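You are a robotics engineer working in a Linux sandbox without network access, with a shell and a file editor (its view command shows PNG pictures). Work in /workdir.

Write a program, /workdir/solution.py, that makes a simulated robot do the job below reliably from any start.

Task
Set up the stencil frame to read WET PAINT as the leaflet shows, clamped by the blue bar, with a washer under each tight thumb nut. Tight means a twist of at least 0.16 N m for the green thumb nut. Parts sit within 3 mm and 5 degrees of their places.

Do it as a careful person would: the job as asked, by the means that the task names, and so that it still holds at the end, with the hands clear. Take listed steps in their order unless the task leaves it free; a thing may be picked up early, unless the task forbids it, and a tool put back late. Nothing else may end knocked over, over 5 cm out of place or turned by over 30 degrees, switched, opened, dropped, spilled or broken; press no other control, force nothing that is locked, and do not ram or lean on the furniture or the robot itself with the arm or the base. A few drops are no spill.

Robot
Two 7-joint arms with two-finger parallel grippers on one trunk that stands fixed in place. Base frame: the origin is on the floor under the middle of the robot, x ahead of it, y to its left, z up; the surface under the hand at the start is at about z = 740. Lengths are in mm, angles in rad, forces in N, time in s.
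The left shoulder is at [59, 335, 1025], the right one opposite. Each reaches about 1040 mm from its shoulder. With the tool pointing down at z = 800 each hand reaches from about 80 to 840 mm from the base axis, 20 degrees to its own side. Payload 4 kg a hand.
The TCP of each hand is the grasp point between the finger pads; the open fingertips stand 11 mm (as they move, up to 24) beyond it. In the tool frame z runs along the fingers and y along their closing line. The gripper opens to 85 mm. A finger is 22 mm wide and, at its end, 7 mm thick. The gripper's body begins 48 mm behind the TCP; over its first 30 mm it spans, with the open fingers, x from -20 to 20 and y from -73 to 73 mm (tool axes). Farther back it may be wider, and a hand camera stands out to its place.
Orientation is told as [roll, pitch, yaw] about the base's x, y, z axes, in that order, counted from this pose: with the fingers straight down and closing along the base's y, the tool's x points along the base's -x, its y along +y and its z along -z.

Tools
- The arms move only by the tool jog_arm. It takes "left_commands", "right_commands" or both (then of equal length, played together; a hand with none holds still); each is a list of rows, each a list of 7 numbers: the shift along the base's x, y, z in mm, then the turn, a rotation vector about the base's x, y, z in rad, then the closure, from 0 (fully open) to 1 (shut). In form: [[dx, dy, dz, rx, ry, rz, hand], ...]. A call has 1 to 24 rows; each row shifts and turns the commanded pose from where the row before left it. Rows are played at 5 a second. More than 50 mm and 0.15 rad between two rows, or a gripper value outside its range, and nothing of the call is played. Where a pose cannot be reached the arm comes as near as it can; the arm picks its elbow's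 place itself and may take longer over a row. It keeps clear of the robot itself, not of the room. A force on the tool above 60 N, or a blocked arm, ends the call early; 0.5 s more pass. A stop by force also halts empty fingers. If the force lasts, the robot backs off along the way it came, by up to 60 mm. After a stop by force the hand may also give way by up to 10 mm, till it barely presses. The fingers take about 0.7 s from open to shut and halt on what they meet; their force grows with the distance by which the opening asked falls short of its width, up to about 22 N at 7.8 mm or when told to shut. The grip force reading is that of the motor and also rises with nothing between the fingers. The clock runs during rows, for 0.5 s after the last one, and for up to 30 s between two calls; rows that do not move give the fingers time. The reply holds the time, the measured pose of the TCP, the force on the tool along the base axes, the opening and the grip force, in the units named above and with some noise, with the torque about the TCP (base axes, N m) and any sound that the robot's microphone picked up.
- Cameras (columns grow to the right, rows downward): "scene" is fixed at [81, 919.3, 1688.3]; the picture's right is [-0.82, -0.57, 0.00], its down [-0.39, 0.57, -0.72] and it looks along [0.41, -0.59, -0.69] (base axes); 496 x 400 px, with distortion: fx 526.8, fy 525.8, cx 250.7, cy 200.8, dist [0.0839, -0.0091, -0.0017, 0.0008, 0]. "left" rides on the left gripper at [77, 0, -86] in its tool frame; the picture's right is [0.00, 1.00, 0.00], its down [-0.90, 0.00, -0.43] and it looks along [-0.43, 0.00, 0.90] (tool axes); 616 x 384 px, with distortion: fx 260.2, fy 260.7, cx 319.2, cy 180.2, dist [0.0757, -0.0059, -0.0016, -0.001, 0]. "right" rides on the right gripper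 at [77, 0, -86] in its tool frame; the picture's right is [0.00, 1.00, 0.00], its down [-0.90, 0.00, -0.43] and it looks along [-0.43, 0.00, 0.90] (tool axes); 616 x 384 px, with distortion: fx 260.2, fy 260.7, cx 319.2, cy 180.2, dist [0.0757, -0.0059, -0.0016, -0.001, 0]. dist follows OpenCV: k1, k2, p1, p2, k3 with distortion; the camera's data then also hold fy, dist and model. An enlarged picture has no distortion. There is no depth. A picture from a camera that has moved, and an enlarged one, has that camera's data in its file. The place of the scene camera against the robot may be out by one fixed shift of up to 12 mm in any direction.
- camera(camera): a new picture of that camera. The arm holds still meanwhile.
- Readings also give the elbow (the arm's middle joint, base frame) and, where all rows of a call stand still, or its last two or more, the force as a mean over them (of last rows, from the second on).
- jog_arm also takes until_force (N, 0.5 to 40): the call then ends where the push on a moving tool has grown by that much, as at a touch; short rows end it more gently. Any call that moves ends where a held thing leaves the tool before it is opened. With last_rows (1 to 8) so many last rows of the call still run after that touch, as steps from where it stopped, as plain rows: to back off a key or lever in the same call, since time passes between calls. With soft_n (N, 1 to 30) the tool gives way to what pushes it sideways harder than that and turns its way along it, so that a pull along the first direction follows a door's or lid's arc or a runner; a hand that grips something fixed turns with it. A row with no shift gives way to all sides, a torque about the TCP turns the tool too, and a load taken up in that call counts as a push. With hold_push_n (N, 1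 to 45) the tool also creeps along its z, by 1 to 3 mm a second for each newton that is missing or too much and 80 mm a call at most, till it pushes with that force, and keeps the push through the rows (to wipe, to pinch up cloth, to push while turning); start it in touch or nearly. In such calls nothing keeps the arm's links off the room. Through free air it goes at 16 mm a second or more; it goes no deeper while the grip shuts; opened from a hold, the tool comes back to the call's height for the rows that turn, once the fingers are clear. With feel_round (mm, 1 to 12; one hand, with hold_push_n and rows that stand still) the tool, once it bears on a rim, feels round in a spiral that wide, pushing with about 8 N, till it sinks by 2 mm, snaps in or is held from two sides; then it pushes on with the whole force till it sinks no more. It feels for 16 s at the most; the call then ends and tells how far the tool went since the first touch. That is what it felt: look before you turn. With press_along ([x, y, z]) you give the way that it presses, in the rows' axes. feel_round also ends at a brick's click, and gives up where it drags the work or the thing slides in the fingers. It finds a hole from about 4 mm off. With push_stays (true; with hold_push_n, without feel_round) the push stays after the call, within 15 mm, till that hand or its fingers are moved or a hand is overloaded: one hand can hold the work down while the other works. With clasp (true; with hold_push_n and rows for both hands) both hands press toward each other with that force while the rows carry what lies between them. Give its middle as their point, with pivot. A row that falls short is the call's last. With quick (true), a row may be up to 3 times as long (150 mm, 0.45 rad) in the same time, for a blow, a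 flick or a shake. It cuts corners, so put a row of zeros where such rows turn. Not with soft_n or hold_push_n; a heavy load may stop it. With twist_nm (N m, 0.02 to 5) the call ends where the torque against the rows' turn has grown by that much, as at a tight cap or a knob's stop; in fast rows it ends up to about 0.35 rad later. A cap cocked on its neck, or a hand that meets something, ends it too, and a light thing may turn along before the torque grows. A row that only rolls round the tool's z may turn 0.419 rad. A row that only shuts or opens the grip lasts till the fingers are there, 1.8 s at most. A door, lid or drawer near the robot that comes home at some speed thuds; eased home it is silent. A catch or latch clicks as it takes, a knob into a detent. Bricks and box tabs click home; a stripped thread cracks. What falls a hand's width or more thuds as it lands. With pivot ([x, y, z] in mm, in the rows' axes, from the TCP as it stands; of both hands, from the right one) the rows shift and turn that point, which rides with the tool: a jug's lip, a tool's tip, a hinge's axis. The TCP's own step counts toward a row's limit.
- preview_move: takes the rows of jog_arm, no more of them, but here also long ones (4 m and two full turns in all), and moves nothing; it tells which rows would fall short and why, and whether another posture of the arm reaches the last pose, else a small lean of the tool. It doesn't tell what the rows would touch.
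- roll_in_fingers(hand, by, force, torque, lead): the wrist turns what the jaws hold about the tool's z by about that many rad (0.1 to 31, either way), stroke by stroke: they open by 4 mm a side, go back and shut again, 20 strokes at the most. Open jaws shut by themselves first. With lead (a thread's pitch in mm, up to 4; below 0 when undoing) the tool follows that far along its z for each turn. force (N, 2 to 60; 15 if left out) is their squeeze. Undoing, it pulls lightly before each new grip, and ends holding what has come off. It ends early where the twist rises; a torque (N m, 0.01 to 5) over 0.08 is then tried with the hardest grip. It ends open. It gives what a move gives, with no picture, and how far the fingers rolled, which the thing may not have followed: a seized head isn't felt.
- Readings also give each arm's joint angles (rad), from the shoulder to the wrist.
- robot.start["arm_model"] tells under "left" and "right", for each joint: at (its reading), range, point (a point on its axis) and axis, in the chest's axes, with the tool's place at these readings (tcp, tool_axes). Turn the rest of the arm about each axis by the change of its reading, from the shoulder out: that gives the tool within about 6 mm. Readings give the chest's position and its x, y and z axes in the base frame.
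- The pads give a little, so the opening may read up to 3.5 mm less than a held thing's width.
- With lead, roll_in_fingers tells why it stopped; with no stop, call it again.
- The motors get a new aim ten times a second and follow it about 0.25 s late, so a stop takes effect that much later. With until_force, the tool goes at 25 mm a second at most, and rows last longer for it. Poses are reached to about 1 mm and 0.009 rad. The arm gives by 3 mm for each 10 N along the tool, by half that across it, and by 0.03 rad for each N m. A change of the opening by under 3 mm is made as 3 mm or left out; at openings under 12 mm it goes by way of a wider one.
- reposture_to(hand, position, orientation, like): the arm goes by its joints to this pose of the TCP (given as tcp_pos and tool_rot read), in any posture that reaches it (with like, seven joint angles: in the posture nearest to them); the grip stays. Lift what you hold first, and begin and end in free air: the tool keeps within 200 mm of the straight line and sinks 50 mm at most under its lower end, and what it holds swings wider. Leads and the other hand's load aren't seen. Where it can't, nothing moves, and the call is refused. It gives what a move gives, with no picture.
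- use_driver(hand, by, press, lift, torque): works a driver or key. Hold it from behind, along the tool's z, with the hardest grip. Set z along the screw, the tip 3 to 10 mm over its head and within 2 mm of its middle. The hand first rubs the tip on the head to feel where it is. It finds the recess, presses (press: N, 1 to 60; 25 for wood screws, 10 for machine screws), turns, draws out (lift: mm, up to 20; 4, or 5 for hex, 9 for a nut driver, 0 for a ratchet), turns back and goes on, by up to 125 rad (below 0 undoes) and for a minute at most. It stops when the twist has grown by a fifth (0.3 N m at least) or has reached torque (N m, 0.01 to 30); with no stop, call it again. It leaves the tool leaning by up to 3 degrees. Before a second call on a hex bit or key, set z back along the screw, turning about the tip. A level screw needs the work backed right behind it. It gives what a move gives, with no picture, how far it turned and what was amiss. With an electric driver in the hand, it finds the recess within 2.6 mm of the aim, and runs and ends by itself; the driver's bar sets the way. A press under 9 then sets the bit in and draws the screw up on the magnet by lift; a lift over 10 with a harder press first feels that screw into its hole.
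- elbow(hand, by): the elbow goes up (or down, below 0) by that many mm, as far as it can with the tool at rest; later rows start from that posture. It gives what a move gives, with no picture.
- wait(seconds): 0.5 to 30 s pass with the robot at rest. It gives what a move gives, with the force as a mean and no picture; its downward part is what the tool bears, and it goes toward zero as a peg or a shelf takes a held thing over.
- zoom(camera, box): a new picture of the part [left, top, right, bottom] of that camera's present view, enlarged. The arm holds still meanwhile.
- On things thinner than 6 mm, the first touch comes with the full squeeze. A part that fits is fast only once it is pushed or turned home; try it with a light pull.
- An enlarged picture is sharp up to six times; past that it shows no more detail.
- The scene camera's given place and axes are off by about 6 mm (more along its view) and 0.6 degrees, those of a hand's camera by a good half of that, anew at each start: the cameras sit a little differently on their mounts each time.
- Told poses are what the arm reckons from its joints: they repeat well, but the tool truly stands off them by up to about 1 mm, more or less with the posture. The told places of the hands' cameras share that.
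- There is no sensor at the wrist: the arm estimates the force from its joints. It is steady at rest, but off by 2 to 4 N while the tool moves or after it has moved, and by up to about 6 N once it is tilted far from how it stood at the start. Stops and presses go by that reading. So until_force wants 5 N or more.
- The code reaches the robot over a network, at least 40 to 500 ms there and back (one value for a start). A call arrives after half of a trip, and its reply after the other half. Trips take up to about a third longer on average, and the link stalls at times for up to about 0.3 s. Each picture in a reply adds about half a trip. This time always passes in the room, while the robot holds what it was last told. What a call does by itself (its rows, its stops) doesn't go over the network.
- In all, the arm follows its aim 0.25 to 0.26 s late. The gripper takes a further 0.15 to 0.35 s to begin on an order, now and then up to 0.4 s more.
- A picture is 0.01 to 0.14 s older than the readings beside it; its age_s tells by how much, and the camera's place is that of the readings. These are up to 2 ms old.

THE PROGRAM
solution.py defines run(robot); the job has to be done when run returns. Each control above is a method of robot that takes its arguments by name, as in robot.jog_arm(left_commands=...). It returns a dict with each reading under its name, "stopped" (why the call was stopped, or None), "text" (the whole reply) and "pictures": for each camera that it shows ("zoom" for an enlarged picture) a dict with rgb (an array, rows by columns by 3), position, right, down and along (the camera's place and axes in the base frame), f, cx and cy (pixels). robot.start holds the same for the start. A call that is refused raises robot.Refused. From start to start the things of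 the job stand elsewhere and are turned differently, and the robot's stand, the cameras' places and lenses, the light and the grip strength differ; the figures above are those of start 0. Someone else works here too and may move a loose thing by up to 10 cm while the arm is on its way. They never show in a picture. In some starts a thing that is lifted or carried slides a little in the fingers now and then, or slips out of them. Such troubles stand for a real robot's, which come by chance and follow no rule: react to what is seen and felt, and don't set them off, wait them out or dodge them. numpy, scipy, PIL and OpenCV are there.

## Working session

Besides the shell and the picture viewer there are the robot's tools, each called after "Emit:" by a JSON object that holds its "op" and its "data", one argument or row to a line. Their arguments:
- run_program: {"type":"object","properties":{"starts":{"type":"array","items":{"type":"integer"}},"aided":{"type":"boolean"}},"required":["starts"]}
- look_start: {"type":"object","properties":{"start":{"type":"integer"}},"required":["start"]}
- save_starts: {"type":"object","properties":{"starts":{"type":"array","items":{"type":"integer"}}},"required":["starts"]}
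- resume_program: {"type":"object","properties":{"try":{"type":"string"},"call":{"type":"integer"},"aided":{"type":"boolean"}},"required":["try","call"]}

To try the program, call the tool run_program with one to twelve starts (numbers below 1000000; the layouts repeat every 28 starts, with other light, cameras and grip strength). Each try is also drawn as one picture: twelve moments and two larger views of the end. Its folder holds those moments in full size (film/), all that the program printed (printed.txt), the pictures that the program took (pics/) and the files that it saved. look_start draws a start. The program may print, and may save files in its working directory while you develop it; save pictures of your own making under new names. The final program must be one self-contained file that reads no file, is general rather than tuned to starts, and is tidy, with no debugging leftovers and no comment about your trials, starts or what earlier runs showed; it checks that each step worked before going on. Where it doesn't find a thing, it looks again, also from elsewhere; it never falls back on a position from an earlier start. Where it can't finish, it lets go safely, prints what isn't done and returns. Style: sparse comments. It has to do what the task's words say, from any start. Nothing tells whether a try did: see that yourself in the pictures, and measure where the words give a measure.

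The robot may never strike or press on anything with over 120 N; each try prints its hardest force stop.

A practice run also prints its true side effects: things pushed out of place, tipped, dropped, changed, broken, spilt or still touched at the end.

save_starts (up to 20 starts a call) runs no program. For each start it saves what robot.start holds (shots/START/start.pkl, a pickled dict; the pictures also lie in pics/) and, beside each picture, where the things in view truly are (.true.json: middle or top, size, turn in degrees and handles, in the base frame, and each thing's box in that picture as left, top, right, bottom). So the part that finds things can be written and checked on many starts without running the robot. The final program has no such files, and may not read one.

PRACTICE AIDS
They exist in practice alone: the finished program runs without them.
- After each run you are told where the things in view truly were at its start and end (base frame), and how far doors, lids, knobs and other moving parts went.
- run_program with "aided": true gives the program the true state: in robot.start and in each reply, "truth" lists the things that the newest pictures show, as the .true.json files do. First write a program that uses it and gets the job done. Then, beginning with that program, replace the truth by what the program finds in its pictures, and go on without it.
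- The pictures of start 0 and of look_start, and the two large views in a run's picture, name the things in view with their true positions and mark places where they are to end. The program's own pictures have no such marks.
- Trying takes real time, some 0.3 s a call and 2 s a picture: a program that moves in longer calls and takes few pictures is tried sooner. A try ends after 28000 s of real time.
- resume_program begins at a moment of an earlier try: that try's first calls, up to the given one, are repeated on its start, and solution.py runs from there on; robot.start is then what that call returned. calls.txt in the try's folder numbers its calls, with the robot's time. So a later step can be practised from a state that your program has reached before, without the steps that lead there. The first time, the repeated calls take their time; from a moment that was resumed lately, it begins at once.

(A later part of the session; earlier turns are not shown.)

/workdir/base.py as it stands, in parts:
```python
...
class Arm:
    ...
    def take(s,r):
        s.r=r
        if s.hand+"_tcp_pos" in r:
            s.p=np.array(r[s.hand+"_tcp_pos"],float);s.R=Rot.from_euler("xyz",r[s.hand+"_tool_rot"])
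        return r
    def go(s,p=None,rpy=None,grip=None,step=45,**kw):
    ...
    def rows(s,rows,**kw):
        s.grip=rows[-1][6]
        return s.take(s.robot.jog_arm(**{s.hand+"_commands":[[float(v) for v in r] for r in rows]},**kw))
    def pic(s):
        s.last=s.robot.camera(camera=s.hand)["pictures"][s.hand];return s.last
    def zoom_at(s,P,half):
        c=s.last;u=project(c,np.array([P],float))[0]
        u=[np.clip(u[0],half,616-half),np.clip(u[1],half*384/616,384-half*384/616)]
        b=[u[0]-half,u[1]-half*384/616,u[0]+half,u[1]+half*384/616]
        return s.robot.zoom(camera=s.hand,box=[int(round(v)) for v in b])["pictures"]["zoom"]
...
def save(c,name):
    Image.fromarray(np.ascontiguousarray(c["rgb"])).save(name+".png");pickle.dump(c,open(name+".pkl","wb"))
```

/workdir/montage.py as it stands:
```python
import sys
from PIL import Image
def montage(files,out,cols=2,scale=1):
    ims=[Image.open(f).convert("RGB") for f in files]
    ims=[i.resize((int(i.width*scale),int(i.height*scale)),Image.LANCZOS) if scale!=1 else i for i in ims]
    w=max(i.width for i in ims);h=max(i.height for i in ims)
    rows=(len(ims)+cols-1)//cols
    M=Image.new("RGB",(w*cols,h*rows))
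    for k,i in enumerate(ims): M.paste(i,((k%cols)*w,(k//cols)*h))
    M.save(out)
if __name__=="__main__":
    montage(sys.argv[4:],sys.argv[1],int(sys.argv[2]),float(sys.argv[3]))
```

View /tmp/a.png

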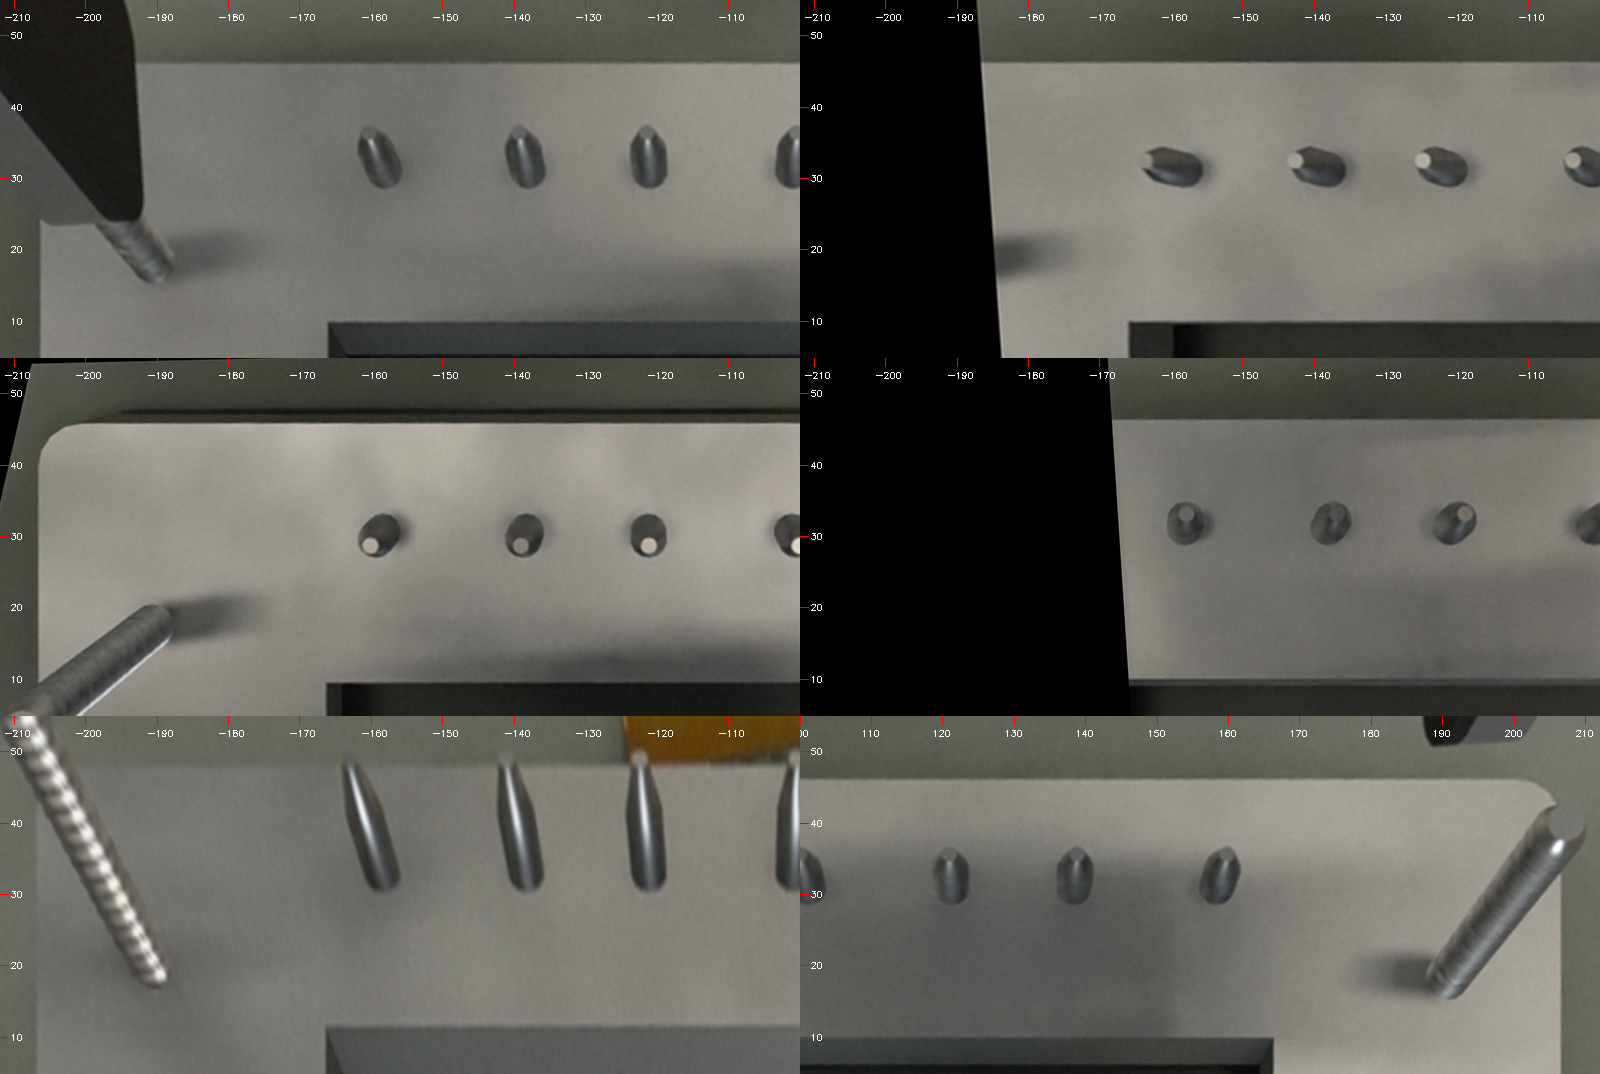

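View /tmp/b.png

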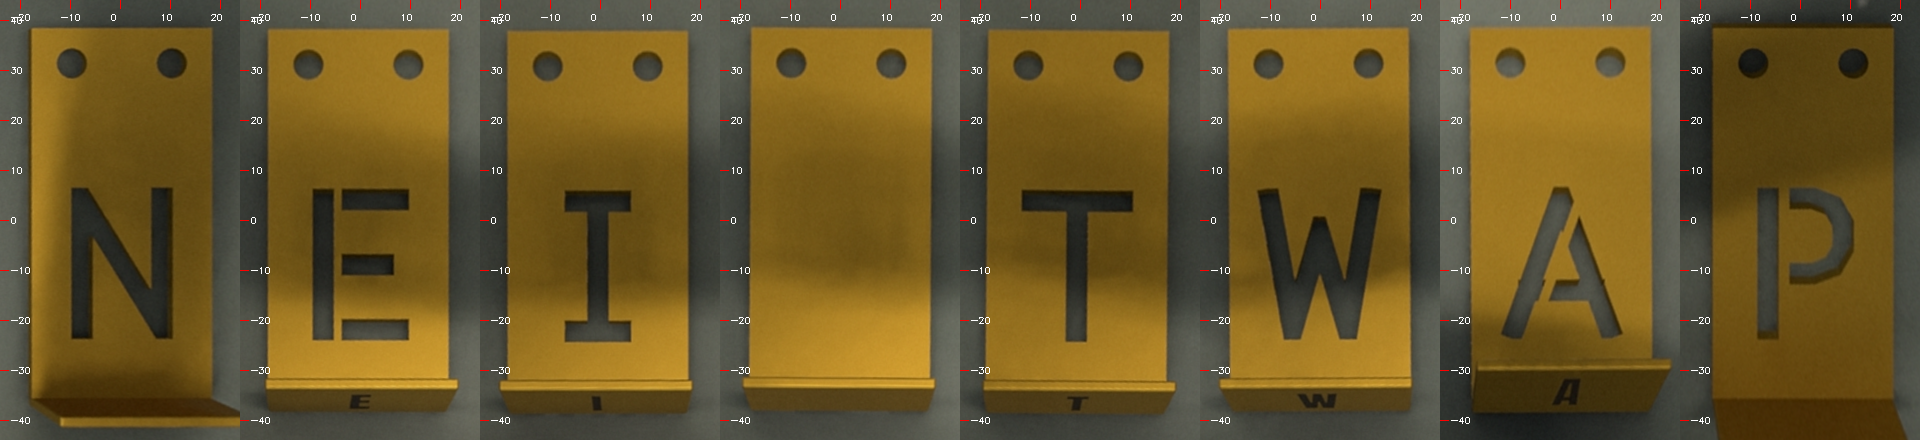

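```bash
cd /workdir; cat base.py > solution.py; cat >> solution.py <<'EOF'
def run(robot):
    np.set_printoptions(precision=2,suppress=True)
    L=Arm(robot,"left")
    L.go([480,350,800],[0,0,0.8])
    for g in (0,0.5,0.7,0.85,1.0):
        L.go([480,350,775],grip=g);L.rows([[0,0,0,0,0,0,g]]*3)
        r=L.rows([[0,0,-2,0,0,0,g]]*16,until_force=5)
        print(g,r["left_gripper_width"],L.p,r["left_contact_force"],r["stopped"])
        r=L.take(robot.wait(seconds=0.6));print("   ",L.p,r["left_contact_force"])
    L.go([480,350,830]);L.go(rpy=[0,0,1.57])
    for gain,P in ((1,[530,250,810]),(1,[570,120,810]),(0.6,[570,0,810]),(0.6,[530,300,810]),(1,[600,200,810])):
        P=np.array(P,float);R=Rot.from_euler("z",1.57)
        L.go(P,[0,0,1.57])
        out=[]
        for k in range(9):
            e=P-L.p;w=(R*L.R.inv()).as_rotvec()
            out.append("%s %s"%(e,np.round(w*1000)))
            dz=-3 if k>=5 else 0;P[2]+=dz
            L.rows([[*(gain*e+[0,0,dz]),*(gain*w),1]])
        print(gain,P,"\n  "+"\n  ".join(out))
EOF
```

```text
(no output)
```

Emit:
{"op": "run_program", "data": {
  "starts": [0]
}}

```text
start 0: the program ran to its end; ended at 78 s after 73 calls; force stops 0; side effects: none; picture: runs/009_start0/film.png
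truly, at the start (base frame, mm): stencil frame middle [566.0, 131.0, 761.0], turned -94.0 degrees; letter stencil middle [684.0, -20.0, 748.0], turned -97.0 degrees; letter stencil middle [683.0, 238.0, 748.0], turned -83.0 degrees; letter stencil middle [743.0, -167.0, 748.0], turned -96.0 degrees; blank stencil middle [698.0, 125.0, 748.0], turned -89.0 degrees; letter stencil middle [813.0, 348.0, 748.0], turned 72.0 degrees; letter stencil middle [683.0, -99.0, 748.0], turned -85.0 degrees; letter stencil middle [685.0, 179.0, 748.0], turned -92.0 degrees; letter stencil middle [719.0, 329.0, 748.0], turned 8.0 degrees; letter stencil middle [698.0, 48.0, 748.0], turned -82.0 degrees; blue clamp bar middle [376.0, 69.0, 746.0], turned 101.0 degrees; steel washer middle [611.0, 423.0, 757.0], turned 82.0 degrees; steel washer middle [496.0, -147.0, 757.0], turned 90.0 degrees; green thumb nut middle [613.0, 509.0, 748.0], turned -25.0 degrees; green thumb nut middle [544.0, -200.0, 748.0], turned -59.0 degrees; orange end disc middle [520.0, -340.0, 745.0], turned 90.0 degrees
truly, at the end (base frame, mm): stencil frame middle [566.0, 131.0, 761.0], turned -94.0 degrees; letter stencil middle [684.0, -20.0, 748.0], turned -97.0 degrees; letter stencil middle [683.0, 238.0, 748.0], turned -83.0 degrees; letter stencil middle [743.0, -167.0, 748.0], turned -96.0 degrees; blank stencil middle [698.0, 125.0, 748.0], turned -89.0 degrees; letter stencil middle [813.0, 348.0, 748.0], turned 72.0 degrees; letter stencil middle [683.0, -99.0, 748.0], turned -85.0 degrees; letter stencil middle [685.0, 179.0, 748.0], turned -92.0 degrees; letter stencil middle [719.0, 329.0, 748.0], turned 8.0 degrees; letter stencil middle [698.0, 48.0, 748.0], turned -82.0 degrees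; blue clamp bar middle [376.0, 69.0, 746.0], turned 101.0 degrees; steel washer middle [611.0, 423.0, 757.0], turned 82.0 degrees; steel washer middle [496.0, -147.0, 757.0], turned 90.0 degrees; green thumb nut middle [613.0, 509.0, 748.0], turned -25.0 degrees; green thumb nut middle [544.0, -200.0, 748.0], turned -59.0 degrees; washer rest middle [611.0, 423.0, 748.0], turned -98.0 degrees
62.2] [0.2, -0.1, 0.2] stopped in row 9 (left hand): the force on the tool changed by as much as was asked; the commanded pose now lies on the row's line, as far along as the tool got
    [480.2 349.2 762.3] [0.1, 0.0, -0.2]
0.7 25.6 [479.9 350.  763.8] [0.1, 0.5, 1.0] stopped in row 7 (left hand): the force on the tool changed by as much as was asked; the commanded pose now lies on the row's line, as far along as the tool got
    [480.  350.1 763.8] [-0.1, 0.4, 0.8]
0.85 12.4 [479.9 349.6 764.5] [0.6, -0.4, -0.9] stopped in row 8 (left hand): the force on the tool changed by as much as was asked; the commanded pose now lies on the row's line, as far along as the tool got
    [479.9 349.7 764.5] [0.6, -0.5, -1.5]
1.0 0.0 [479.8 349.9 763.9] [-1.9, -0.1, 1.0] stopped in row 7 (left hand): the force on the tool changed by as much as was asked; the commanded pose now lies on the row's line, as far along as the tool got
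    [479.8 350.  763.9] [-2.0, 0.0, 0.7]
1 [530. 250. 798.] 
  [-0.2 -2.  -0.8] [0. 0. 4.]
  [0.4 1.  0.2] [ 0.  0. -4.]
  [-0.5  0.2  0.2] [0. 0. 5.]
  [-0.3  0.4  0.4] [ 1.  0. -4.]
  [ 0.1 -0.4  0. ] [ 0.  0. -4.]
  [ 0.1 -0.5  0. ] [0. 0. 4.]
  [ 0.4  1.1 -1. ] [0. 0. 4.]
  [ 0.2 -0.3  0.7] [ 0. -2. -4.]
  [-0.1 -0.2  0. ] [ 0.  0. -4.]
1 [570. 120. 798.] 
  [ 0.1  0.8 -0.4] [-0.  7. -4.]
  [ 0.5 -0.4 -1. ] [-0. -4.  6.]
  [-0.3 -1.3  0.5] [ 7.  2. -2.]
  [0.  0.5 0.4] [-2. -3. -3.]
  [-0.7  0.4 -0.8] [-5.  3.  4.]
  [ 1.1 -0.2  0.9] [-5.  0.  2.]
  [-0.7  0.2 -0.8] [ 7. -2. -6.]
  [0.6 0.2 0.5] [2. 5. 3.]
  [-0.3 -0.5 -0.1] [-6.  0.  3.]
0.6 [570.   0. 798.] 
  [-0.4 -1.   0.1] [-2.  5. -1.]
  [ 0.7 -0.5 -0.4] [4. 5. 1.]
  [-0.2  0.3 -0.3] [ 7. -4.  1.]
  [0.2 0.2 0.7] [-5.  0.  1.]
  [0.2 0.2 0.2] [-5.  0.  1.]
  [ 0.4  0.1 -0.3] [4. 5. 1.]
  [-0.6  0.  -0.3] [ 2. -3.  1.]
  [ 0.6 -0.3  0.1] [ 2. -3.  1.]
  [-0.1  0.   0.1] [ 2. -3.  1.]
0.6 [530. 300. 798.] 
  [ 1.  -0.1 -0.8] [0. 5. 3.]
  [0.1 0.  0.4] [-4.  3. -8.]
  [ 0.   0.1 -0.9] [-3.  4.  1.]
  [-0.1  0.2  0.6] [ 2. -4.  1.]
  [-0.1  0.1  0.4] [ 2. -4.  1.]
  [-0.3 -0.1 -0.4] [-4.  5.  2.]
  [-0.1 -0.7  0.1] [ 0. -2. -4.]
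  [ 0.6 -0.1 -0.6] [ 0. -2. -4.]
  [-0.2  0.  -0.3] [0. 0. 4.]
1 [600. 200. 798.] 
  [ 0.2  0.8 -0.1] [-4.  0.  2.]
  [ 0.  -0.5 -0.6] [0. 4. 3.]
  [-0.4  0.1  0.4] [ 5. -4. -5.]
  [ 0.   0.  -0.5] [0. 2. 5.]
  [0.1 0.2 0.6] [0. 2. 3.]
  [ 0.2  0.  -0.5] [-0.  2. -6.]
  [-0.1 -0.6  0.5] [-2. -9.  3.]
  [-0.6  0.3 -0.2] [0. 4. 3.]
  [ 0.9 -0.2  0. ] [-0.  2. -6.]
```

```bash
cd /workdir; cat >> base.py <<'EOF'
def settle(L,P,yaw,n=6,tol=0.4):
    P=np.array(P,float);R=Rot.from_euler("z",yaw)
    for k in range(n):
        e=P-L.p;w=(R*L.R.inv()).as_rotvec()
        if np.linalg.norm(e[:2])<tol and abs(w[2])<0.004 and abs(e[2])<0.8: break
        L.rows([[*(0.6*e),*(0.6*w),L.grip]])
def W(o,a,u,v): return np.array([o[0]+u*np.cos(a)-v*np.sin(a),o[1]+u*np.sin(a)+v*np.cos(a)])
def show(L,tag):
    r=L.r;print(tag,L.p,r["left_tool_rot"],"F",r["left_contact_force"],"T",r["left_ft_torque"],"w",r["left_gripper_width"],r["left_finger_force"],str(r["stopped"])[:60],[l for l in r["text"].split("\n") if "sound" in l or "hear" in l])
def snap(L,name,P=None,h=110):
    c=L.pic();c["tcp"]=L.p.copy();save(c,name)
    if P is not None: save(L.zoom_at(P,h),name+"_z")
EOF
cat base.py > solution.py; cat >> solution.py <<'EOF'
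def run(robot):
    np.set_printoptions(precision=2,suppress=True)
    L=Arm(robot,"left")
    F=(566.0,131.24);fa=np.radians(-93.82)
    a=np.radians(-83.1);S=W((683,238),a,-0.5,-0.3)
    g=W(S,a,0,-37)
    L.go([*g,850],[0,0,a+np.pi],grip=0.8);L.go([*g,790]);snap(L,"pre")
    L.go([*g,768.5],step=10);settle(L,[*g,768.5],a+np.pi);show(L,"down")
    L.rows([[0,0,0,0,0,0,1]]);show(L,"shut");snap(L,"shut",[*W(S,a,0,15),741])
    L.go([*g,800],step=15);show(L,"lift");snap(L,"lift",[*W(S,a,0,15),773])
    t=W(F,fa,-111,-37)
    L.go([*t,800],[0,0,fa+np.pi],step=25);L.go([*t,790]);settle(L,[*t,790],fa+np.pi);show(L,"hover");snap(L,"hover",[*W(F,fa,-111,25),755])
    L.go([*t,785]);settle(L,[*t,785],fa+np.pi);show(L,"half");snap(L,"half",[*W(F,fa,-111,25),755])
    L.rows([[0,0,-1.5,0,0,0,1]]*6,until_force=5);show(L,"down");snap(L,"seat",[*W(F,fa,-111,25),755])
    L.rows([[0,0,0,0,0,0,0.85]]);L.go(L.p+[0,0,25]);show(L,"open");snap(L,"open",[*W(F,fa,-111,25),755])
    # bar
    b=np.radians(101.0);B=(376,69)
    L.go([*B,850],[0,0,b],grip=0.6);L.go([*B,767]);settle(L,[*B,767],b);snap(L,"barpre")
    L.rows([[0,0,0,0,0,0,1]]);show(L,"barshut");L.go([*B,830],step=15);L.take(robot.wait(seconds=1));show(L,"barlift");snap(L,"barlift")
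EOF
sed -i 's/b=np.radians(101.0)/b=np.radians(101.0)/' solution.py
```

```text
(no output)
```

Emit:
{"op": "run_program", "data": {
  "starts": [0]
}}

```text
start 0: the program ran to its end; ended at 34 s after 39 calls; force stops 0; side effects: st bar is still touched; picture: runs/010_start0/film.png
truly, at the start (base frame, mm): stencil frame middle [566.0, 131.0, 761.0], turned -94.0 degrees; letter stencil middle [684.0, -20.0, 748.0], turned -97.0 degrees; letter stencil middle [683.0, 238.0, 748.0], turned -83.0 degrees; letter stencil middle [743.0, -167.0, 748.0], turned -96.0 degrees; blank stencil middle [698.0, 125.0, 748.0], turned -89.0 degrees; letter stencil middle [813.0, 348.0, 748.0], turned 72.0 degrees; letter stencil middle [683.0, -99.0, 748.0], turned -85.0 degrees; letter stencil middle [685.0, 179.0, 748.0], turned -92.0 degrees; letter stencil middle [719.0, 329.0, 748.0], turned 8.0 degrees; letter stencil middle [698.0, 48.0, 748.0], turned -82.0 degrees; blue clamp bar middle [376.0, 69.0, 746.0], turned 101.0 degrees; steel washer middle [611.0, 423.0, 757.0], turned 82.0 degrees; steel washer middle [496.0, -147.0, 757.0], turned 90.0 degrees; green thumb nut middle [613.0, 509.0, 748.0], turned -25.0 degrees; green thumb nut middle [544.0, -200.0, 748.0], turned -59.0 degrees; orange end disc middle [520.0, -340.0, 745.0], turned 90.0 degrees
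truly, at the end (base frame, mm): stencil frame middle [566.0, 131.0, 761.0], turned -94.0 degrees; letter stencil middle [684.0, -20.0, 748.0], turned -97.0 degrees; letter stencil middle [573.0, 242.0, 759.0], turned -94.0 degrees; letter stencil middle [743.0, -167.0, 748.0], turned -96.0 degrees; blank stencil middle [698.0, 125.0, 748.0], turned -89.0 degrees; letter stencil middle [813.0, 348.0, 748.0], turned 72.0 degrees; letter stencil middle [683.0, -99.0, 748.0], turned -85.0 degrees; letter stencil middle [685.0, 179.0, 748.0], turned -92.0 degrees; letter stencil middle [719.0, 329.0, 748.0], turned 8.0 degrees; letter stencil middle [698.0, 48.0, 748.0], turned -82.0 degrees; blue clamp bar middle [375.0, 69.0, 810.0], turned 101.0 degrees; steel washer middle [611.0, 423.0, 757.0], turned 82.0 degrees; steel washer middle [496.0, -147.0, 757.0], turned 90.0 degrees; green thumb nut middle [613.0, 509.0, 748.0], turned -25.0 degrees; green thumb nut middle [544.0, -200.0, 748.0], turned -59.0 degrees; washer rest middle [496.0, -147.0, 748.0], turned -90.0 degrees
down [645.9 233.8 768.1] [-0.002, 0.0, 1.691] F [-0.2, -1.9, 0.6] T [0.37, -0.26, 0.2] w 17.2 0.1 None []
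shut [646.  233.8 768.4] [-0.002, 0.0, 1.691] F [-0.6, -1.4, 0.4] T [0.28, -0.32, 0.22] w 2.0 15.8 None []
lift [646.3 233.8 800.5] [-0.002, 0.002, 1.691] F [-1.5, 0.3, -1.4] T [-0.13, -0.39, 0.27] w 2.0 15.5 None []
hover [536.4 244.6 790. ] [0.005, -0.004, 1.503] F [1.3, 0.3, 0.0] T [0.1, 0.12, 0.21] w 2.0 15.5 None []
half [536.8 244.5 785.7] [0.006, -0.003, 1.503] F [0.4, -0.4, -0.4] T [0.41, -0.28, 0.13] w 2.0 15.7 None []
down [536.5 244.5 779.5] [0.006, -0.003, 1.503] F [-1.7, 1.1, -0.9] T [0.15, -0.41, 0.22] w 2.0 15.9 stopped in row 6 (left hand): the force on the tool changed  []
open [536.1 244.7 805. ] [0.003, -0.002, 1.505] F [-0.2, -0.3, -2.0] T [0.03, -0.27, 0.19] w 12.8 0.0 None []
barshut [376.2  68.9 767. ] [-0.002, 0.004, 1.764] F [-0.1, -0.5, -2.1] T [0.28, -0.2, 0.22] w 15.2 21.9 None []
barlift [375.5  69.  830.6] [-0.002, 0.004, 1.764] F [1.4, -0.1, -3.6] T [0.03, -0.11, 0.32] w 15.2 22.1 None []
```

```bash
cd /workdir/runs/010_start0; python3 ../../montage.py /tmp/a.png 3 0.9 pre.png shut.png lift_z.png hover.png hover_z.png half_z.png open_z.png barpre.png barlift.png; cat calls.txt | tr '\n' ';' | cut -c1-900
```

```text
1 3.3 s jog_arm;2 4.2 s jog_arm;3 4.3 s camera;4 5.7 s jog_arm;5 6.8 s jog_arm;6 6.9 s camera;7 7.2 s zoom;8 8.6 s jog_arm;9 8.6 s camera;10 8.9 s zoom;11 10.7 s jog_arm;12 11.5 s jog_arm;13 11.6 s camera;14 11.9 s zoom;15 12.8 s jog_arm;16 13.6 s jog_arm;17 14.4 s jog_arm;18 15.2 s jog_arm;19 15.9 s jog_arm;20 16.7 s jog_arm;21 16.8 s camera;22 17.0 s zoom;23 19.0 s jog_arm;24 19.1 s camera;25 19.4 s zoom;26 20.7 s jog_arm;27 21.5 s jog_arm;28 21.6 s camera;29 21.8 s zoom;30 24.6 s jog_arm;31 25.7 s jog_arm;32 27.2 s jog_arm;33 28.0 s jog_arm;34 28.8 s jog_arm;35 28.8 s camera;36 30.4 s jog_arm;37 32.0 s jog_arm;38 33.6 s wait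;39 33.6 s camera;
```

View /tmp/a.png

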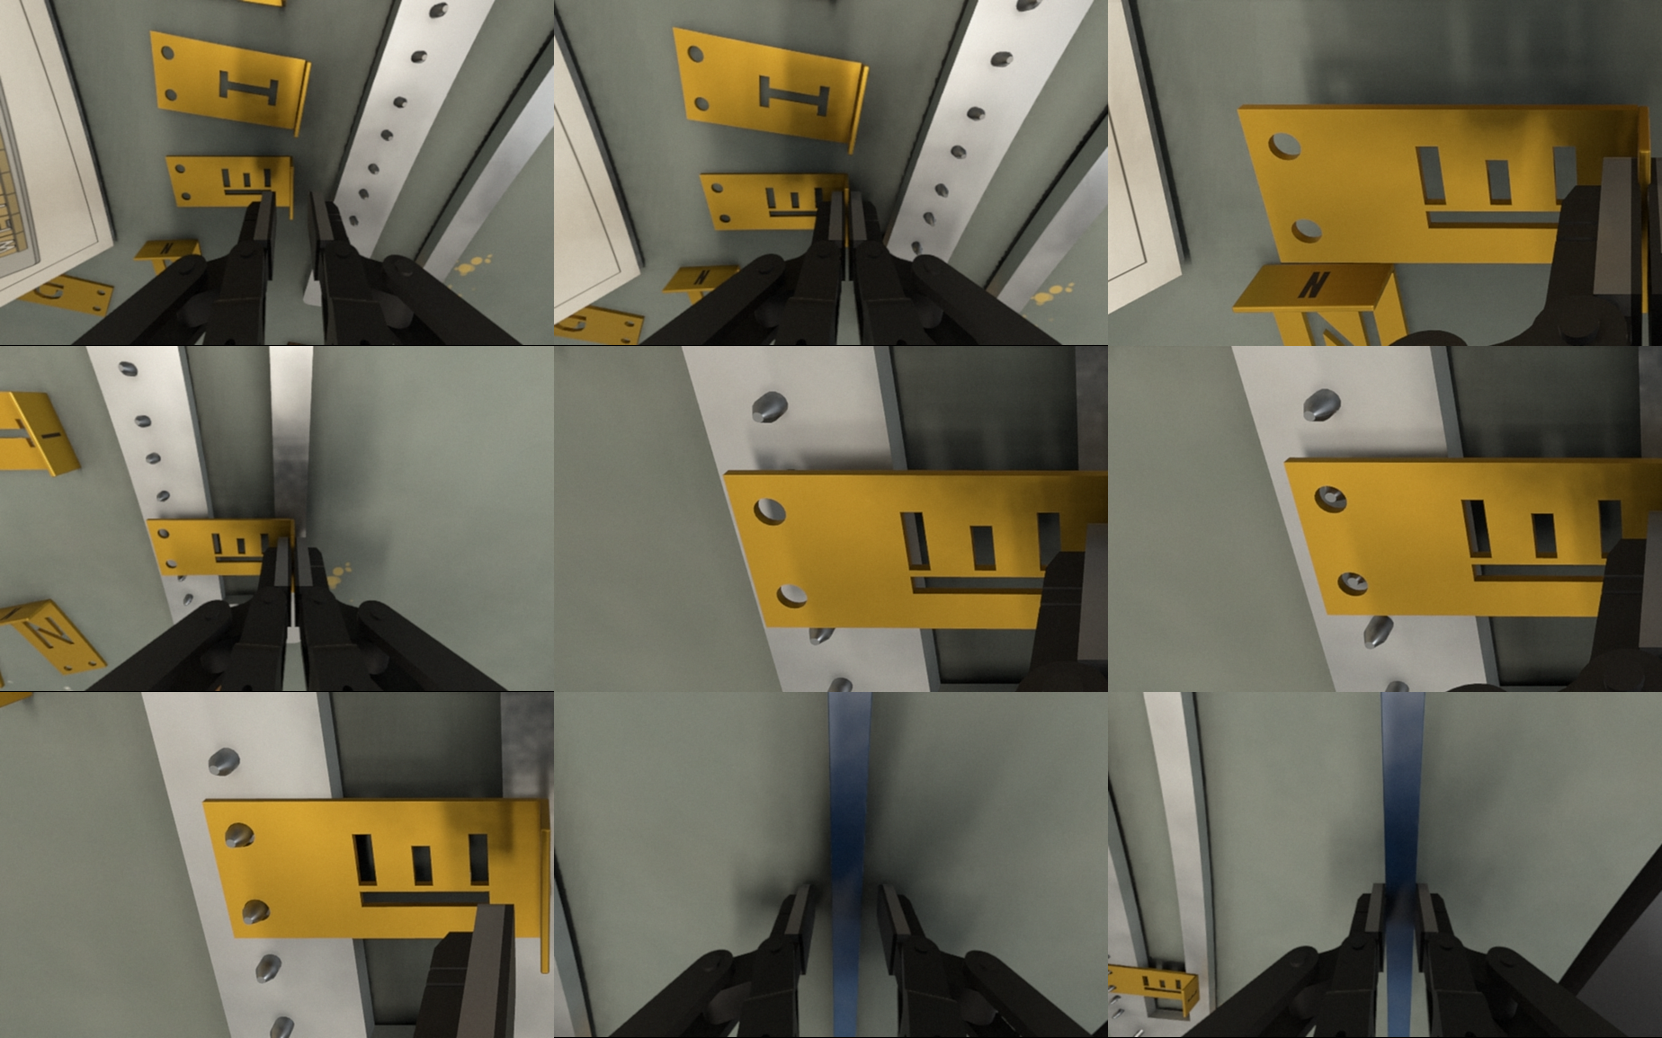

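```bash
cd /workdir; cat base.py > solution.py; cat >> solution.py <<'EOF'
def run(robot):
    np.set_printoptions(precision=2,suppress=True)
    L=Arm(robot,"left");L.grip=1;L.take(robot.wait(seconds=0.5))
    R=Arm(robot,"right");R.take(L.r)
    F=(566.0,131.24);fa=np.radians(-93.82)
    t=W(F,fa,0,18);s=W(F,fa,190,18)
    L.go([*t,830],[0,0,fa+np.pi],step=25);L.go([*t,813],step=10);settle(L,[*t,813],fa+np.pi);show(L,"hover");snap(L,"barhover")
    R.go([s[0]-20,s[1]-30,860],[0,0,-0.3]);snap(R,"rview",[*s,785],70)
    r=L.rows([[0,0,-2,0,0,0,1]]*20,until_force=6);show(L,"down");snap(L,"bardown");snap(R,"rview2",[*s,775],70)
    L.rows([[0,0,0,0,0,0,0.68]]);L.go(L.p+[0,0,60]);show(L,"up")
    R.go([450,-250,950])
    # washer
    w=(611,423);a=np.radians(82)
    L.go([*w,840],[0,0,a-np.pi/2+np.pi/2],grip=0.6);L.go([*w,800]);snap(L,"wpre",[*w,757],70)
    L.go([*w,778],step=10);settle(L,[*w,778],a);L.rows([[0,0,0,0,0,0,1]]);show(L,"wshut");snap(L,"wshut",[*w,757],60)
    L.go([*w,830],step=15);show(L,"wlift");snap(L,"wlift",[*w,809],60)
    s=W(F,fa,-190,18)
    L.go([*s,830],[0,0,fa+np.pi],step=25);L.go([*s,810],step=10);settle(L,[*s,810],fa+np.pi);show(L,"whover");snap(L,"whover",[*s,785],60)
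    r=L.rows([[0,0,-2,0,0,0,1]]*14,until_force=5);show(L,"wdown");snap(L,"wdown",[*s,770],60)
    L.rows([[0,0,0,0,0,0,0.65]]);L.go(L.p+[0,0,50]);snap(L,"wopen",[*s,770],60)
    # nut
    n=(613,509)
    L.go([*n,840],[0,0,fa+np.pi],grip=0.5);L.go([*n,800]);snap(L,"npre",[*n,750],70)
    L.go([*n,767],step=10);settle(L,[*n,767],fa+np.pi);L.rows([[0,0,0,0,0,0,1]]);show(L,"nshut")
    L.go([*n,830],step=15);L.go([*s,830]);L.go([*s,815],step=10);settle(L,[*s,815],fa+np.pi);show(L,"nhover");snap(L,"nhover",[*s,795],60)
    r=L.rows([[0,0,-1.5,0,0,0,1]]*10,until_force=5);show(L,"ndown");snap(L,"ndown",[*s,790],60)
EOF
```

```text
(no output)
```

Emit:
{"op": "resume_program", "data": {
  "try": "runs/010_start0",
  "call": 39
}}

```text
start 0: the program ran to its end; ended at 91 s after 64 calls; force stops 0; side effects: st nut0 is still touched; picture: runs/011_start0/film.png
truly, at the start (base frame, mm): stencil frame middle [566.0, 131.0, 761.0], turned -94.0 degrees; letter stencil middle [684.0, -20.0, 748.0], turned -97.0 degrees; letter stencil middle [683.0, 238.0, 748.0], turned -83.0 degrees; letter stencil middle [743.0, -167.0, 748.0], turned -96.0 degrees; blank stencil middle [698.0, 125.0, 748.0], turned -89.0 degrees; letter stencil middle [813.0, 348.0, 748.0], turned 72.0 degrees; letter stencil middle [683.0, -99.0, 748.0], turned -85.0 degrees; letter stencil middle [685.0, 179.0, 748.0], turned -92.0 degrees; letter stencil middle [719.0, 329.0, 748.0], turned 8.0 degrees; letter stencil middle [698.0, 48.0, 748.0], turned -82.0 degrees; blue clamp bar middle [376.0, 69.0, 746.0], turned 101.0 degrees; steel washer middle [611.0, 423.0, 757.0], turned 82.0 degrees; steel washer middle [496.0, -147.0, 757.0], turned 90.0 degrees; green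 thumb nut middle [613.0, 509.0, 748.0], turned -25.0 degrees; green thumb nut middle [544.0, -200.0, 748.0], turned -59.0 degrees; orange end disc middle [520.0, -340.0, 745.0], turned 90.0 degrees
truly, at the end (base frame, mm): stencil frame middle [566.0, 131.0, 761.0], turned -94.0 degrees; letter stencil middle [684.0, -20.0, 748.0], turned -97.0 degrees; letter stencil middle [574.0, 242.0, 759.0], turned -94.0 degrees; letter stencil middle [743.0, -167.0, 748.0], turned -96.0 degrees; blank stencil middle [698.0, 125.0, 748.0], turned -89.0 degrees; letter stencil middle [813.0, 348.0, 748.0], turned 72.0 degrees; letter stencil middle [683.0, -99.0, 748.0], turned -85.0 degrees; letter stencil middle [685.0, 179.0, 748.0], turned -92.0 degrees; letter stencil middle [719.0, 329.0, 748.0], turned 8.0 degrees; letter stencil middle [698.0, 48.0, 748.0], turned -82.0 degrees; blue clamp bar middle [584.0, 130.0, 758.0], turned 86.0 degrees; steel washer middle [613.0, 423.0, 757.0], turned 81.0 degrees; steel washer middle [496.0, -147.0, 757.0], turned 90.0 degrees; green thumb nut middle [597.0, 319.0, 781.0], turned -25.0 degrees; green thumb nut middle [544.0, -200.0, 748.0], turned -59.0 degrees; washer rest middle [612.0, 423.0, 748.0], turned -98.0 degrees
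hover [584.1 130.4 813. ] [-0.002, 0.0, 1.501] F [-2.0, 0.6, -2.1] T [-0.09, -0.59, 0.03] w 14.8 22.1 None []
down [583.3 130.  781.5] [-0.002, 0.0, 1.504] F [1.4, 1.7, -2.0] T [-0.25, -0.25, 0.27] w 14.8 21.4 stopped in row 18 (left hand): the force on the tool changed []
up [583.6 130.5 841.9] [-0.002, 0.001, 1.504] F [0.0, -0.2, -2.1] T [0.22, -0.32, 0.04] w 27.6 0.2 None []
wshut [611.4 424.1 781.7] [-0.002, 0.0, 1.431] F [-0.7, 0.0, 7.3] T [-0.05, -0.19, -0.02] w 0.0 12.1 None []
wlift [610.2 422.3 811.3] [0.0, 0.001, 1.43] F [0.3, 1.0, -1.0] T [-0.14, -0.25, 0.04] w 0.0 17.6 stopped in row 3 (left hand): the held thing left the tool;  []
whover [596.4 319.9 809.7] [0.0, 0.001, 1.504] F [0.4, 0.3, -2.1] T [0.02, -0.3, 0.05] w 0.0 17.4 None []
wdown [596.5 319.6 806.9] [0.0, 0.001, 1.504] F [0.4, 1.0, -1.1] T [-0.01, -0.23, 0.24] w 0.0 17.9 stopped in row 4 (left hand): the force on the tool changed  []
nshut [613.  509.2 767.7] [0.0, -0.003, 1.505] F [0.3, -0.5, -1.5] T [0.16, -0.34, 0.1] w 25.6 21.9 None []
nhover [597.1 319.3 813.9] [0.0, -0.004, 1.504] F [0.6, 1.2, -0.7] T [0.03, -0.24, 0.05] w 25.6 22.0 None []
ndown [597.1 319.9 800.4] [0.0, -0.002, 1.504] F [-0.9, -0.2, 1.1] T [0.15, -0.5, 0.07] w 25.6 22.1 None []
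```

```bash
cd /workdir/runs/011_start0; python3 ../../montage.py /tmp/a.png 3 0.8 barhover.png rview_z.png rview2_z.png wpre_z.png wshut_z.png wopen_z.png npre_z.png nhover_z.png ndown_z.png
```

```text
(no output)
```

View /tmp/a.png

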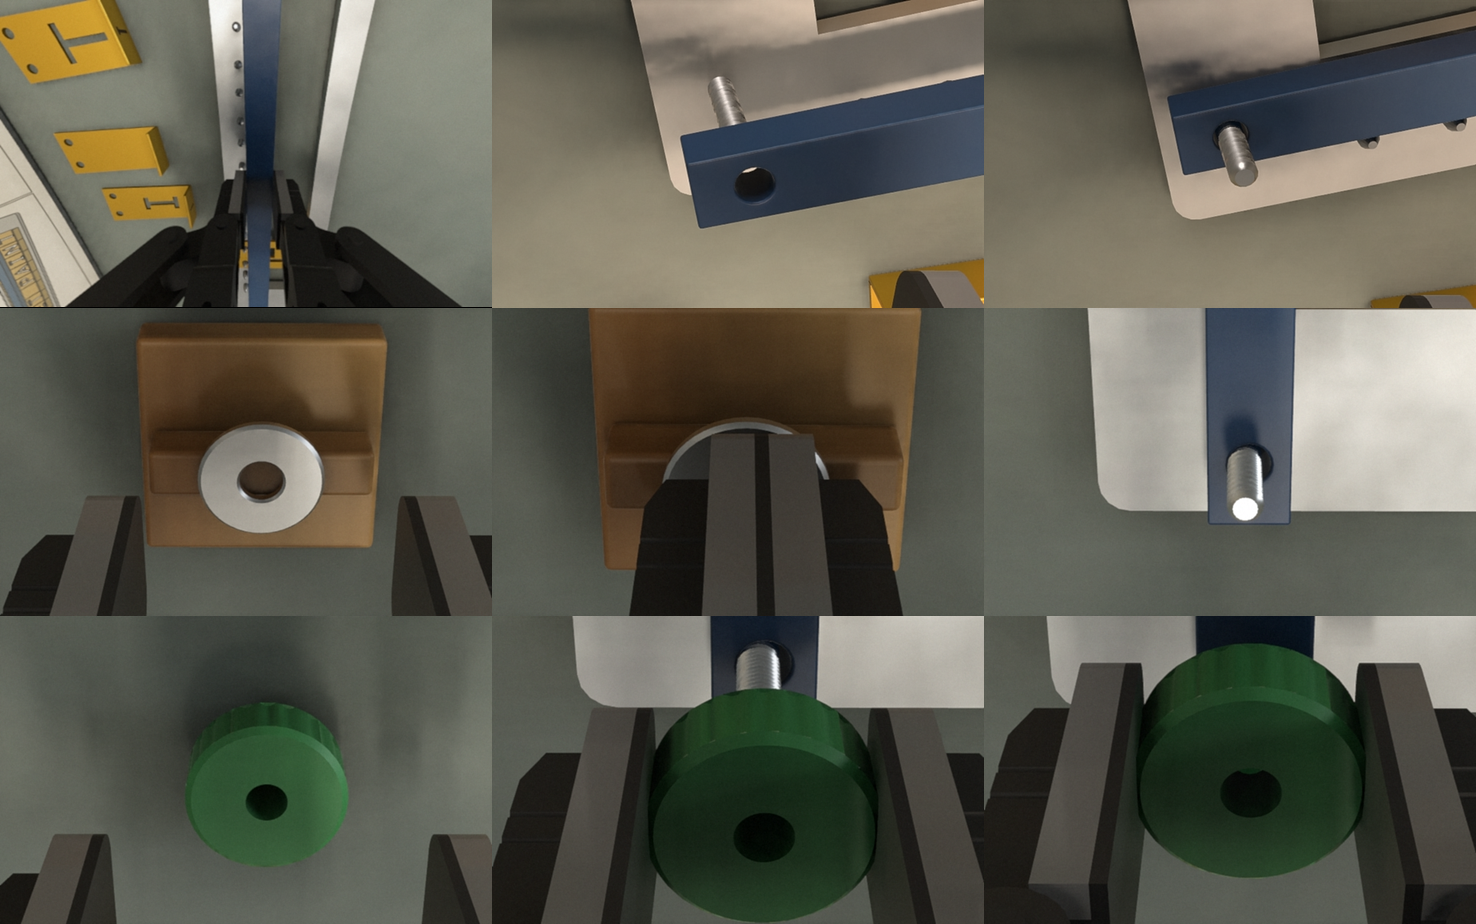

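```bash
cd /workdir; tail -3 runs/011_start0/calls.txt; cat base.py > solution.py; cat >> solution.py <<'EOF'
def run(robot):
    np.set_printoptions(precision=2,suppress=True)
    L=Arm(robot,"left");L.grip=1;L.take(robot.wait(seconds=0.5))
    F=(566.0,131.24);fa=np.radians(-93.82);s=W(F,fa,-190,18)
    r=L.rows([[0,0,-1,0,0,0,1]]*10,until_force=5);show(L,"ndown");snap(L,"ndown",[*s,780],60)
    for k in range(4):
        r=L.take(robot.roll_in_fingers(hand="left",by=20,lead=1.0,torque=0.25))
        show(L,"roll");print({a:b for a,b in r.items() if not a.startswith(("left","right","chest","text"))}, r["text"][:300] if k==0 else "")
        snap(L,"roll%d"%k,[*s,775],80)
        if r["stopped"]: break
EOF
```

```text
101 90.5 s jog_arm
102 90.5 s camera
103 90.8 s zoom
```

Emit:
{"op": "resume_program", "data": {
  "try": "runs/011_start0",
  "call": 103
}}

```text
start 0: the program ran to its end; ended at 380 s after 16 calls; force stops 0; side effects: none; picture: runs/012_start0/film.png
truly, at the start (base frame, mm): stencil frame middle [566.0, 131.0, 761.0], turned -94.0 degrees; letter stencil middle [684.0, -20.0, 748.0], turned -97.0 degrees; letter stencil middle [683.0, 238.0, 748.0], turned -83.0 degrees; letter stencil middle [743.0, -167.0, 748.0], turned -96.0 degrees; blank stencil middle [698.0, 125.0, 748.0], turned -89.0 degrees; letter stencil middle [813.0, 348.0, 748.0], turned 72.0 degrees; letter stencil middle [683.0, -99.0, 748.0], turned -85.0 degrees; letter stencil middle [685.0, 179.0, 748.0], turned -92.0 degrees; letter stencil middle [719.0, 329.0, 748.0], turned 8.0 degrees; letter stencil middle [698.0, 48.0, 748.0], turned -82.0 degrees; blue clamp bar middle [376.0, 69.0, 746.0], turned 101.0 degrees; steel washer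 middle [611.0, 423.0, 757.0], turned 82.0 degrees; steel washer middle [496.0, -147.0, 757.0], turned 90.0 degrees; green thumb nut middle [613.0, 509.0, 748.0], turned -25.0 degrees; green thumb nut middle [544.0, -200.0, 748.0], turned -59.0 degrees; orange end disc middle [520.0, -340.0, 745.0], turned 90.0 degrees
truly, at the end (base frame, mm): stencil frame middle [565.0, 131.0, 761.0], turned -94.0 degrees; letter stencil middle [684.0, -20.0, 748.0], turned -97.0 degrees; letter stencil middle [572.0, 242.0, 759.0], turned -93.0 degrees; letter stencil middle [743.0, -167.0, 748.0], turned -96.0 degrees; blank stencil middle [698.0, 125.0, 748.0], turned -89.0 degrees; letter stencil middle [813.0, 348.0, 748.0], turned 72.0 degrees; letter stencil middle [683.0, -99.0, 748.0], turned -85.0 degrees; letter stencil middle [685.0, 179.0, 748.0], turned -92.0 degrees; letter stencil middle [719.0, 329.0, 748.0], turned 8.0 degrees; letter stencil middle [698.0, 48.0, 748.0], turned -82.0 degrees; blue clamp bar middle [583.0, 130.0, 762.0], turned 87.0 degrees; steel washer middle [613.0, 423.0, 757.0], turned 81.0 degrees; steel washer middle [496.0, -147.0, 757.0], turned 90.0 degrees; green thumb nut middle [595.0, 320.0, 771.0], turned 141.0 degrees; green thumb nut middle [544.0, -200.0, 748.0], turned -59.0 degrees; washer rest middle [612.0, 423.0, 748.0], turned -98.0 degrees
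ndown [597.2 319.8 800.5] [0.0, -0.004, 1.504] F [-0.6, 0.1, 0.5] T [0.14, -0.55, 0.07] w 25.6 21.7 stopped in row 4 (left hand): the force on the tool changed  []
roll [596.7 319.1 798.1] [0.01, -0.008, -0.253] F [-1.1, 1.0, -0.2] T [-0.02, -0.5, 0.15] w 38.4 0.1 None []
{'stopped': None, 'clock': 155.6, 'fingers rolled': 14.312, 'strokes': 6, 'pictures': {}} clock: 155.6
left_tcp_pos: [596.7, 319.1, 798.1]
left_tool_rot: [0.01, -0.008, -0.253]
left_contact_force: [-1.1, 1.0, -0.2]
left_mean force: [-1.17, 0.95, -0.24]
left_ft_torque: [-0.02, -0.5, 0.15]
left_gripper_width: 38.4
left_finger_force: 0.1
left_joint angles: [-0.4, 0.96, -0.791, 1.489, 0.771,
roll [596.1 319.8 795.8] [-0.004, -0.008, -0.262] F [0.2, 0.1, -1.5] T [0.32, -0.31, 0.15] w 38.4 0.0 None []
{'stopped': None, 'clock': 228.5, 'fingers rolled': 15.708, 'strokes': 6, 'pictures': {}} 
roll [597.  319.7 793.2] [-0.002, 0.005, -0.264] F [1.1, -0.8, -0.5] T [0.22, -0.04, 0.18] w 38.4 0.0 None []
{'stopped': None, 'clock': 301.2, 'fingers rolled': 15.708, 'strokes': 6, 'pictures': {}} 
roll [595.1 320.4 791. ] [0.011, -0.007, 2.192] F [-1.3, -0.1, -0.2] T [-0.01, -0.39, 0.08] w 38.4 0.1 the twist at the wrist rose to the torque asked for []
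{'stopped': 'the twist at the wrist rose to the torque asked for', 'clock': 379.7, 'fingers rolled': 14.137, 'strokes': 7, 'pictures': {}}
```

```bash
cd /workdir; cat base.py > solution.py; cat >> solution.py <<'EOF'
def run(robot):
    np.set_printoptions(precision=2,suppress=True)
    L=Arm(robot,"left")
    w=(611,423);a=np.radians(172)
    L.go([*w,900],[0,0,1.5],grip=0.65);L.go([*w,840],[0,0,a],grip=0.65);L.go([*w,800])
    L.go([*w,777],step=10);settle(L,[*w,777],a);L.rows([[0,0,0,0,0,0,1]]);show(L,"wshut");snap(L,"wshut",[*w,757],60)
    L.go([*w,820],step=15);show(L,"wlift");snap(L,"wlift",[*w,799],60)
    w=(480,420)
    L.go([*w,820],step=25);L.go([*w,772],step=10);L.rows([[0,0,-1.5,0,0,0,1]]*10,until_force=5);show(L,"wdown")
    L.rows([[0,0,0,0,0,0,0.65]]);L.go([*w,800]);snap(L,"wtable",[*w,741],60)
    L.go([*w,769]);L.rows([[0,0,-1,0,0,0,0.65]]*10,until_force=5);show(L,"touch");L.rows([[0,0,0.8,0,0,0,0.65]]);show(L,"up")
    L.rows([[0,0,0,0,0,0,1]]);show(L,"shut");L.go([*w,800],step=8);show(L,"lift");snap(L,"wlift2",[*w,777],60)
    L.go([*w,770],step=10);L.rows([[0,0,-1.5,0,0,0,1]]*10,until_force=5);L.rows([[0,0,0,0,0,0,0.65]]);L.go([*w,830])
    # edge grip on N
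    for S,a,tilt,v,name in (((719,329),np.radians(8),0,-6,"N"),((813.3,348.2),np.radians(72),0.3,5,"P")):
        g=W(S,a,0,v);yaw=a+np.pi/2
        R=Rot.from_rotvec(-tilt*np.array([np.cos(a),np.sin(a),0]))*Rot.from_euler("z",yaw)
        z=R.apply([0,0,-1.]);tip=np.r_[g,740+11*np.sin(tilt)];p=tip-22*z
        print(z,p)
        L.go([650,380,860],R.as_euler("xyz"),grip=0.45);L.go(p-50*z);snap(L,name+"pre");L.go(p+[0,0,5],step=10)
        L.rows([[0,0,-1,0,0,0,0.45]]*10,until_force=5);show(L,"touch");L.rows([[0,0,1.5,0,0,0,0.45]]);show(L,"up")
        L.rows([[0,0,0,0,0,0,1]]);show(L,"shut");L.go(L.p+[0,0,10],step=4);L.go(L.p-40*z,step=8);show(L,"lift");snap(L,name+"lift")
        d=np.array([470,250 if name=="N" else 330,0]);L.go([d[0],d[1],L.p[2]+10],step=25);show(L,"carried");snap(L,name+"carried")
        L.go([d[0],d[1],p[2]+8],step=10);L.rows([[0,0,-1,0,0,0,1]]*10,until_force=5);L.rows([[0,0,0,0,0,0,0.45]]);L.go(L.p+[0,0,60])
EOF
```

```text
(no output)
```

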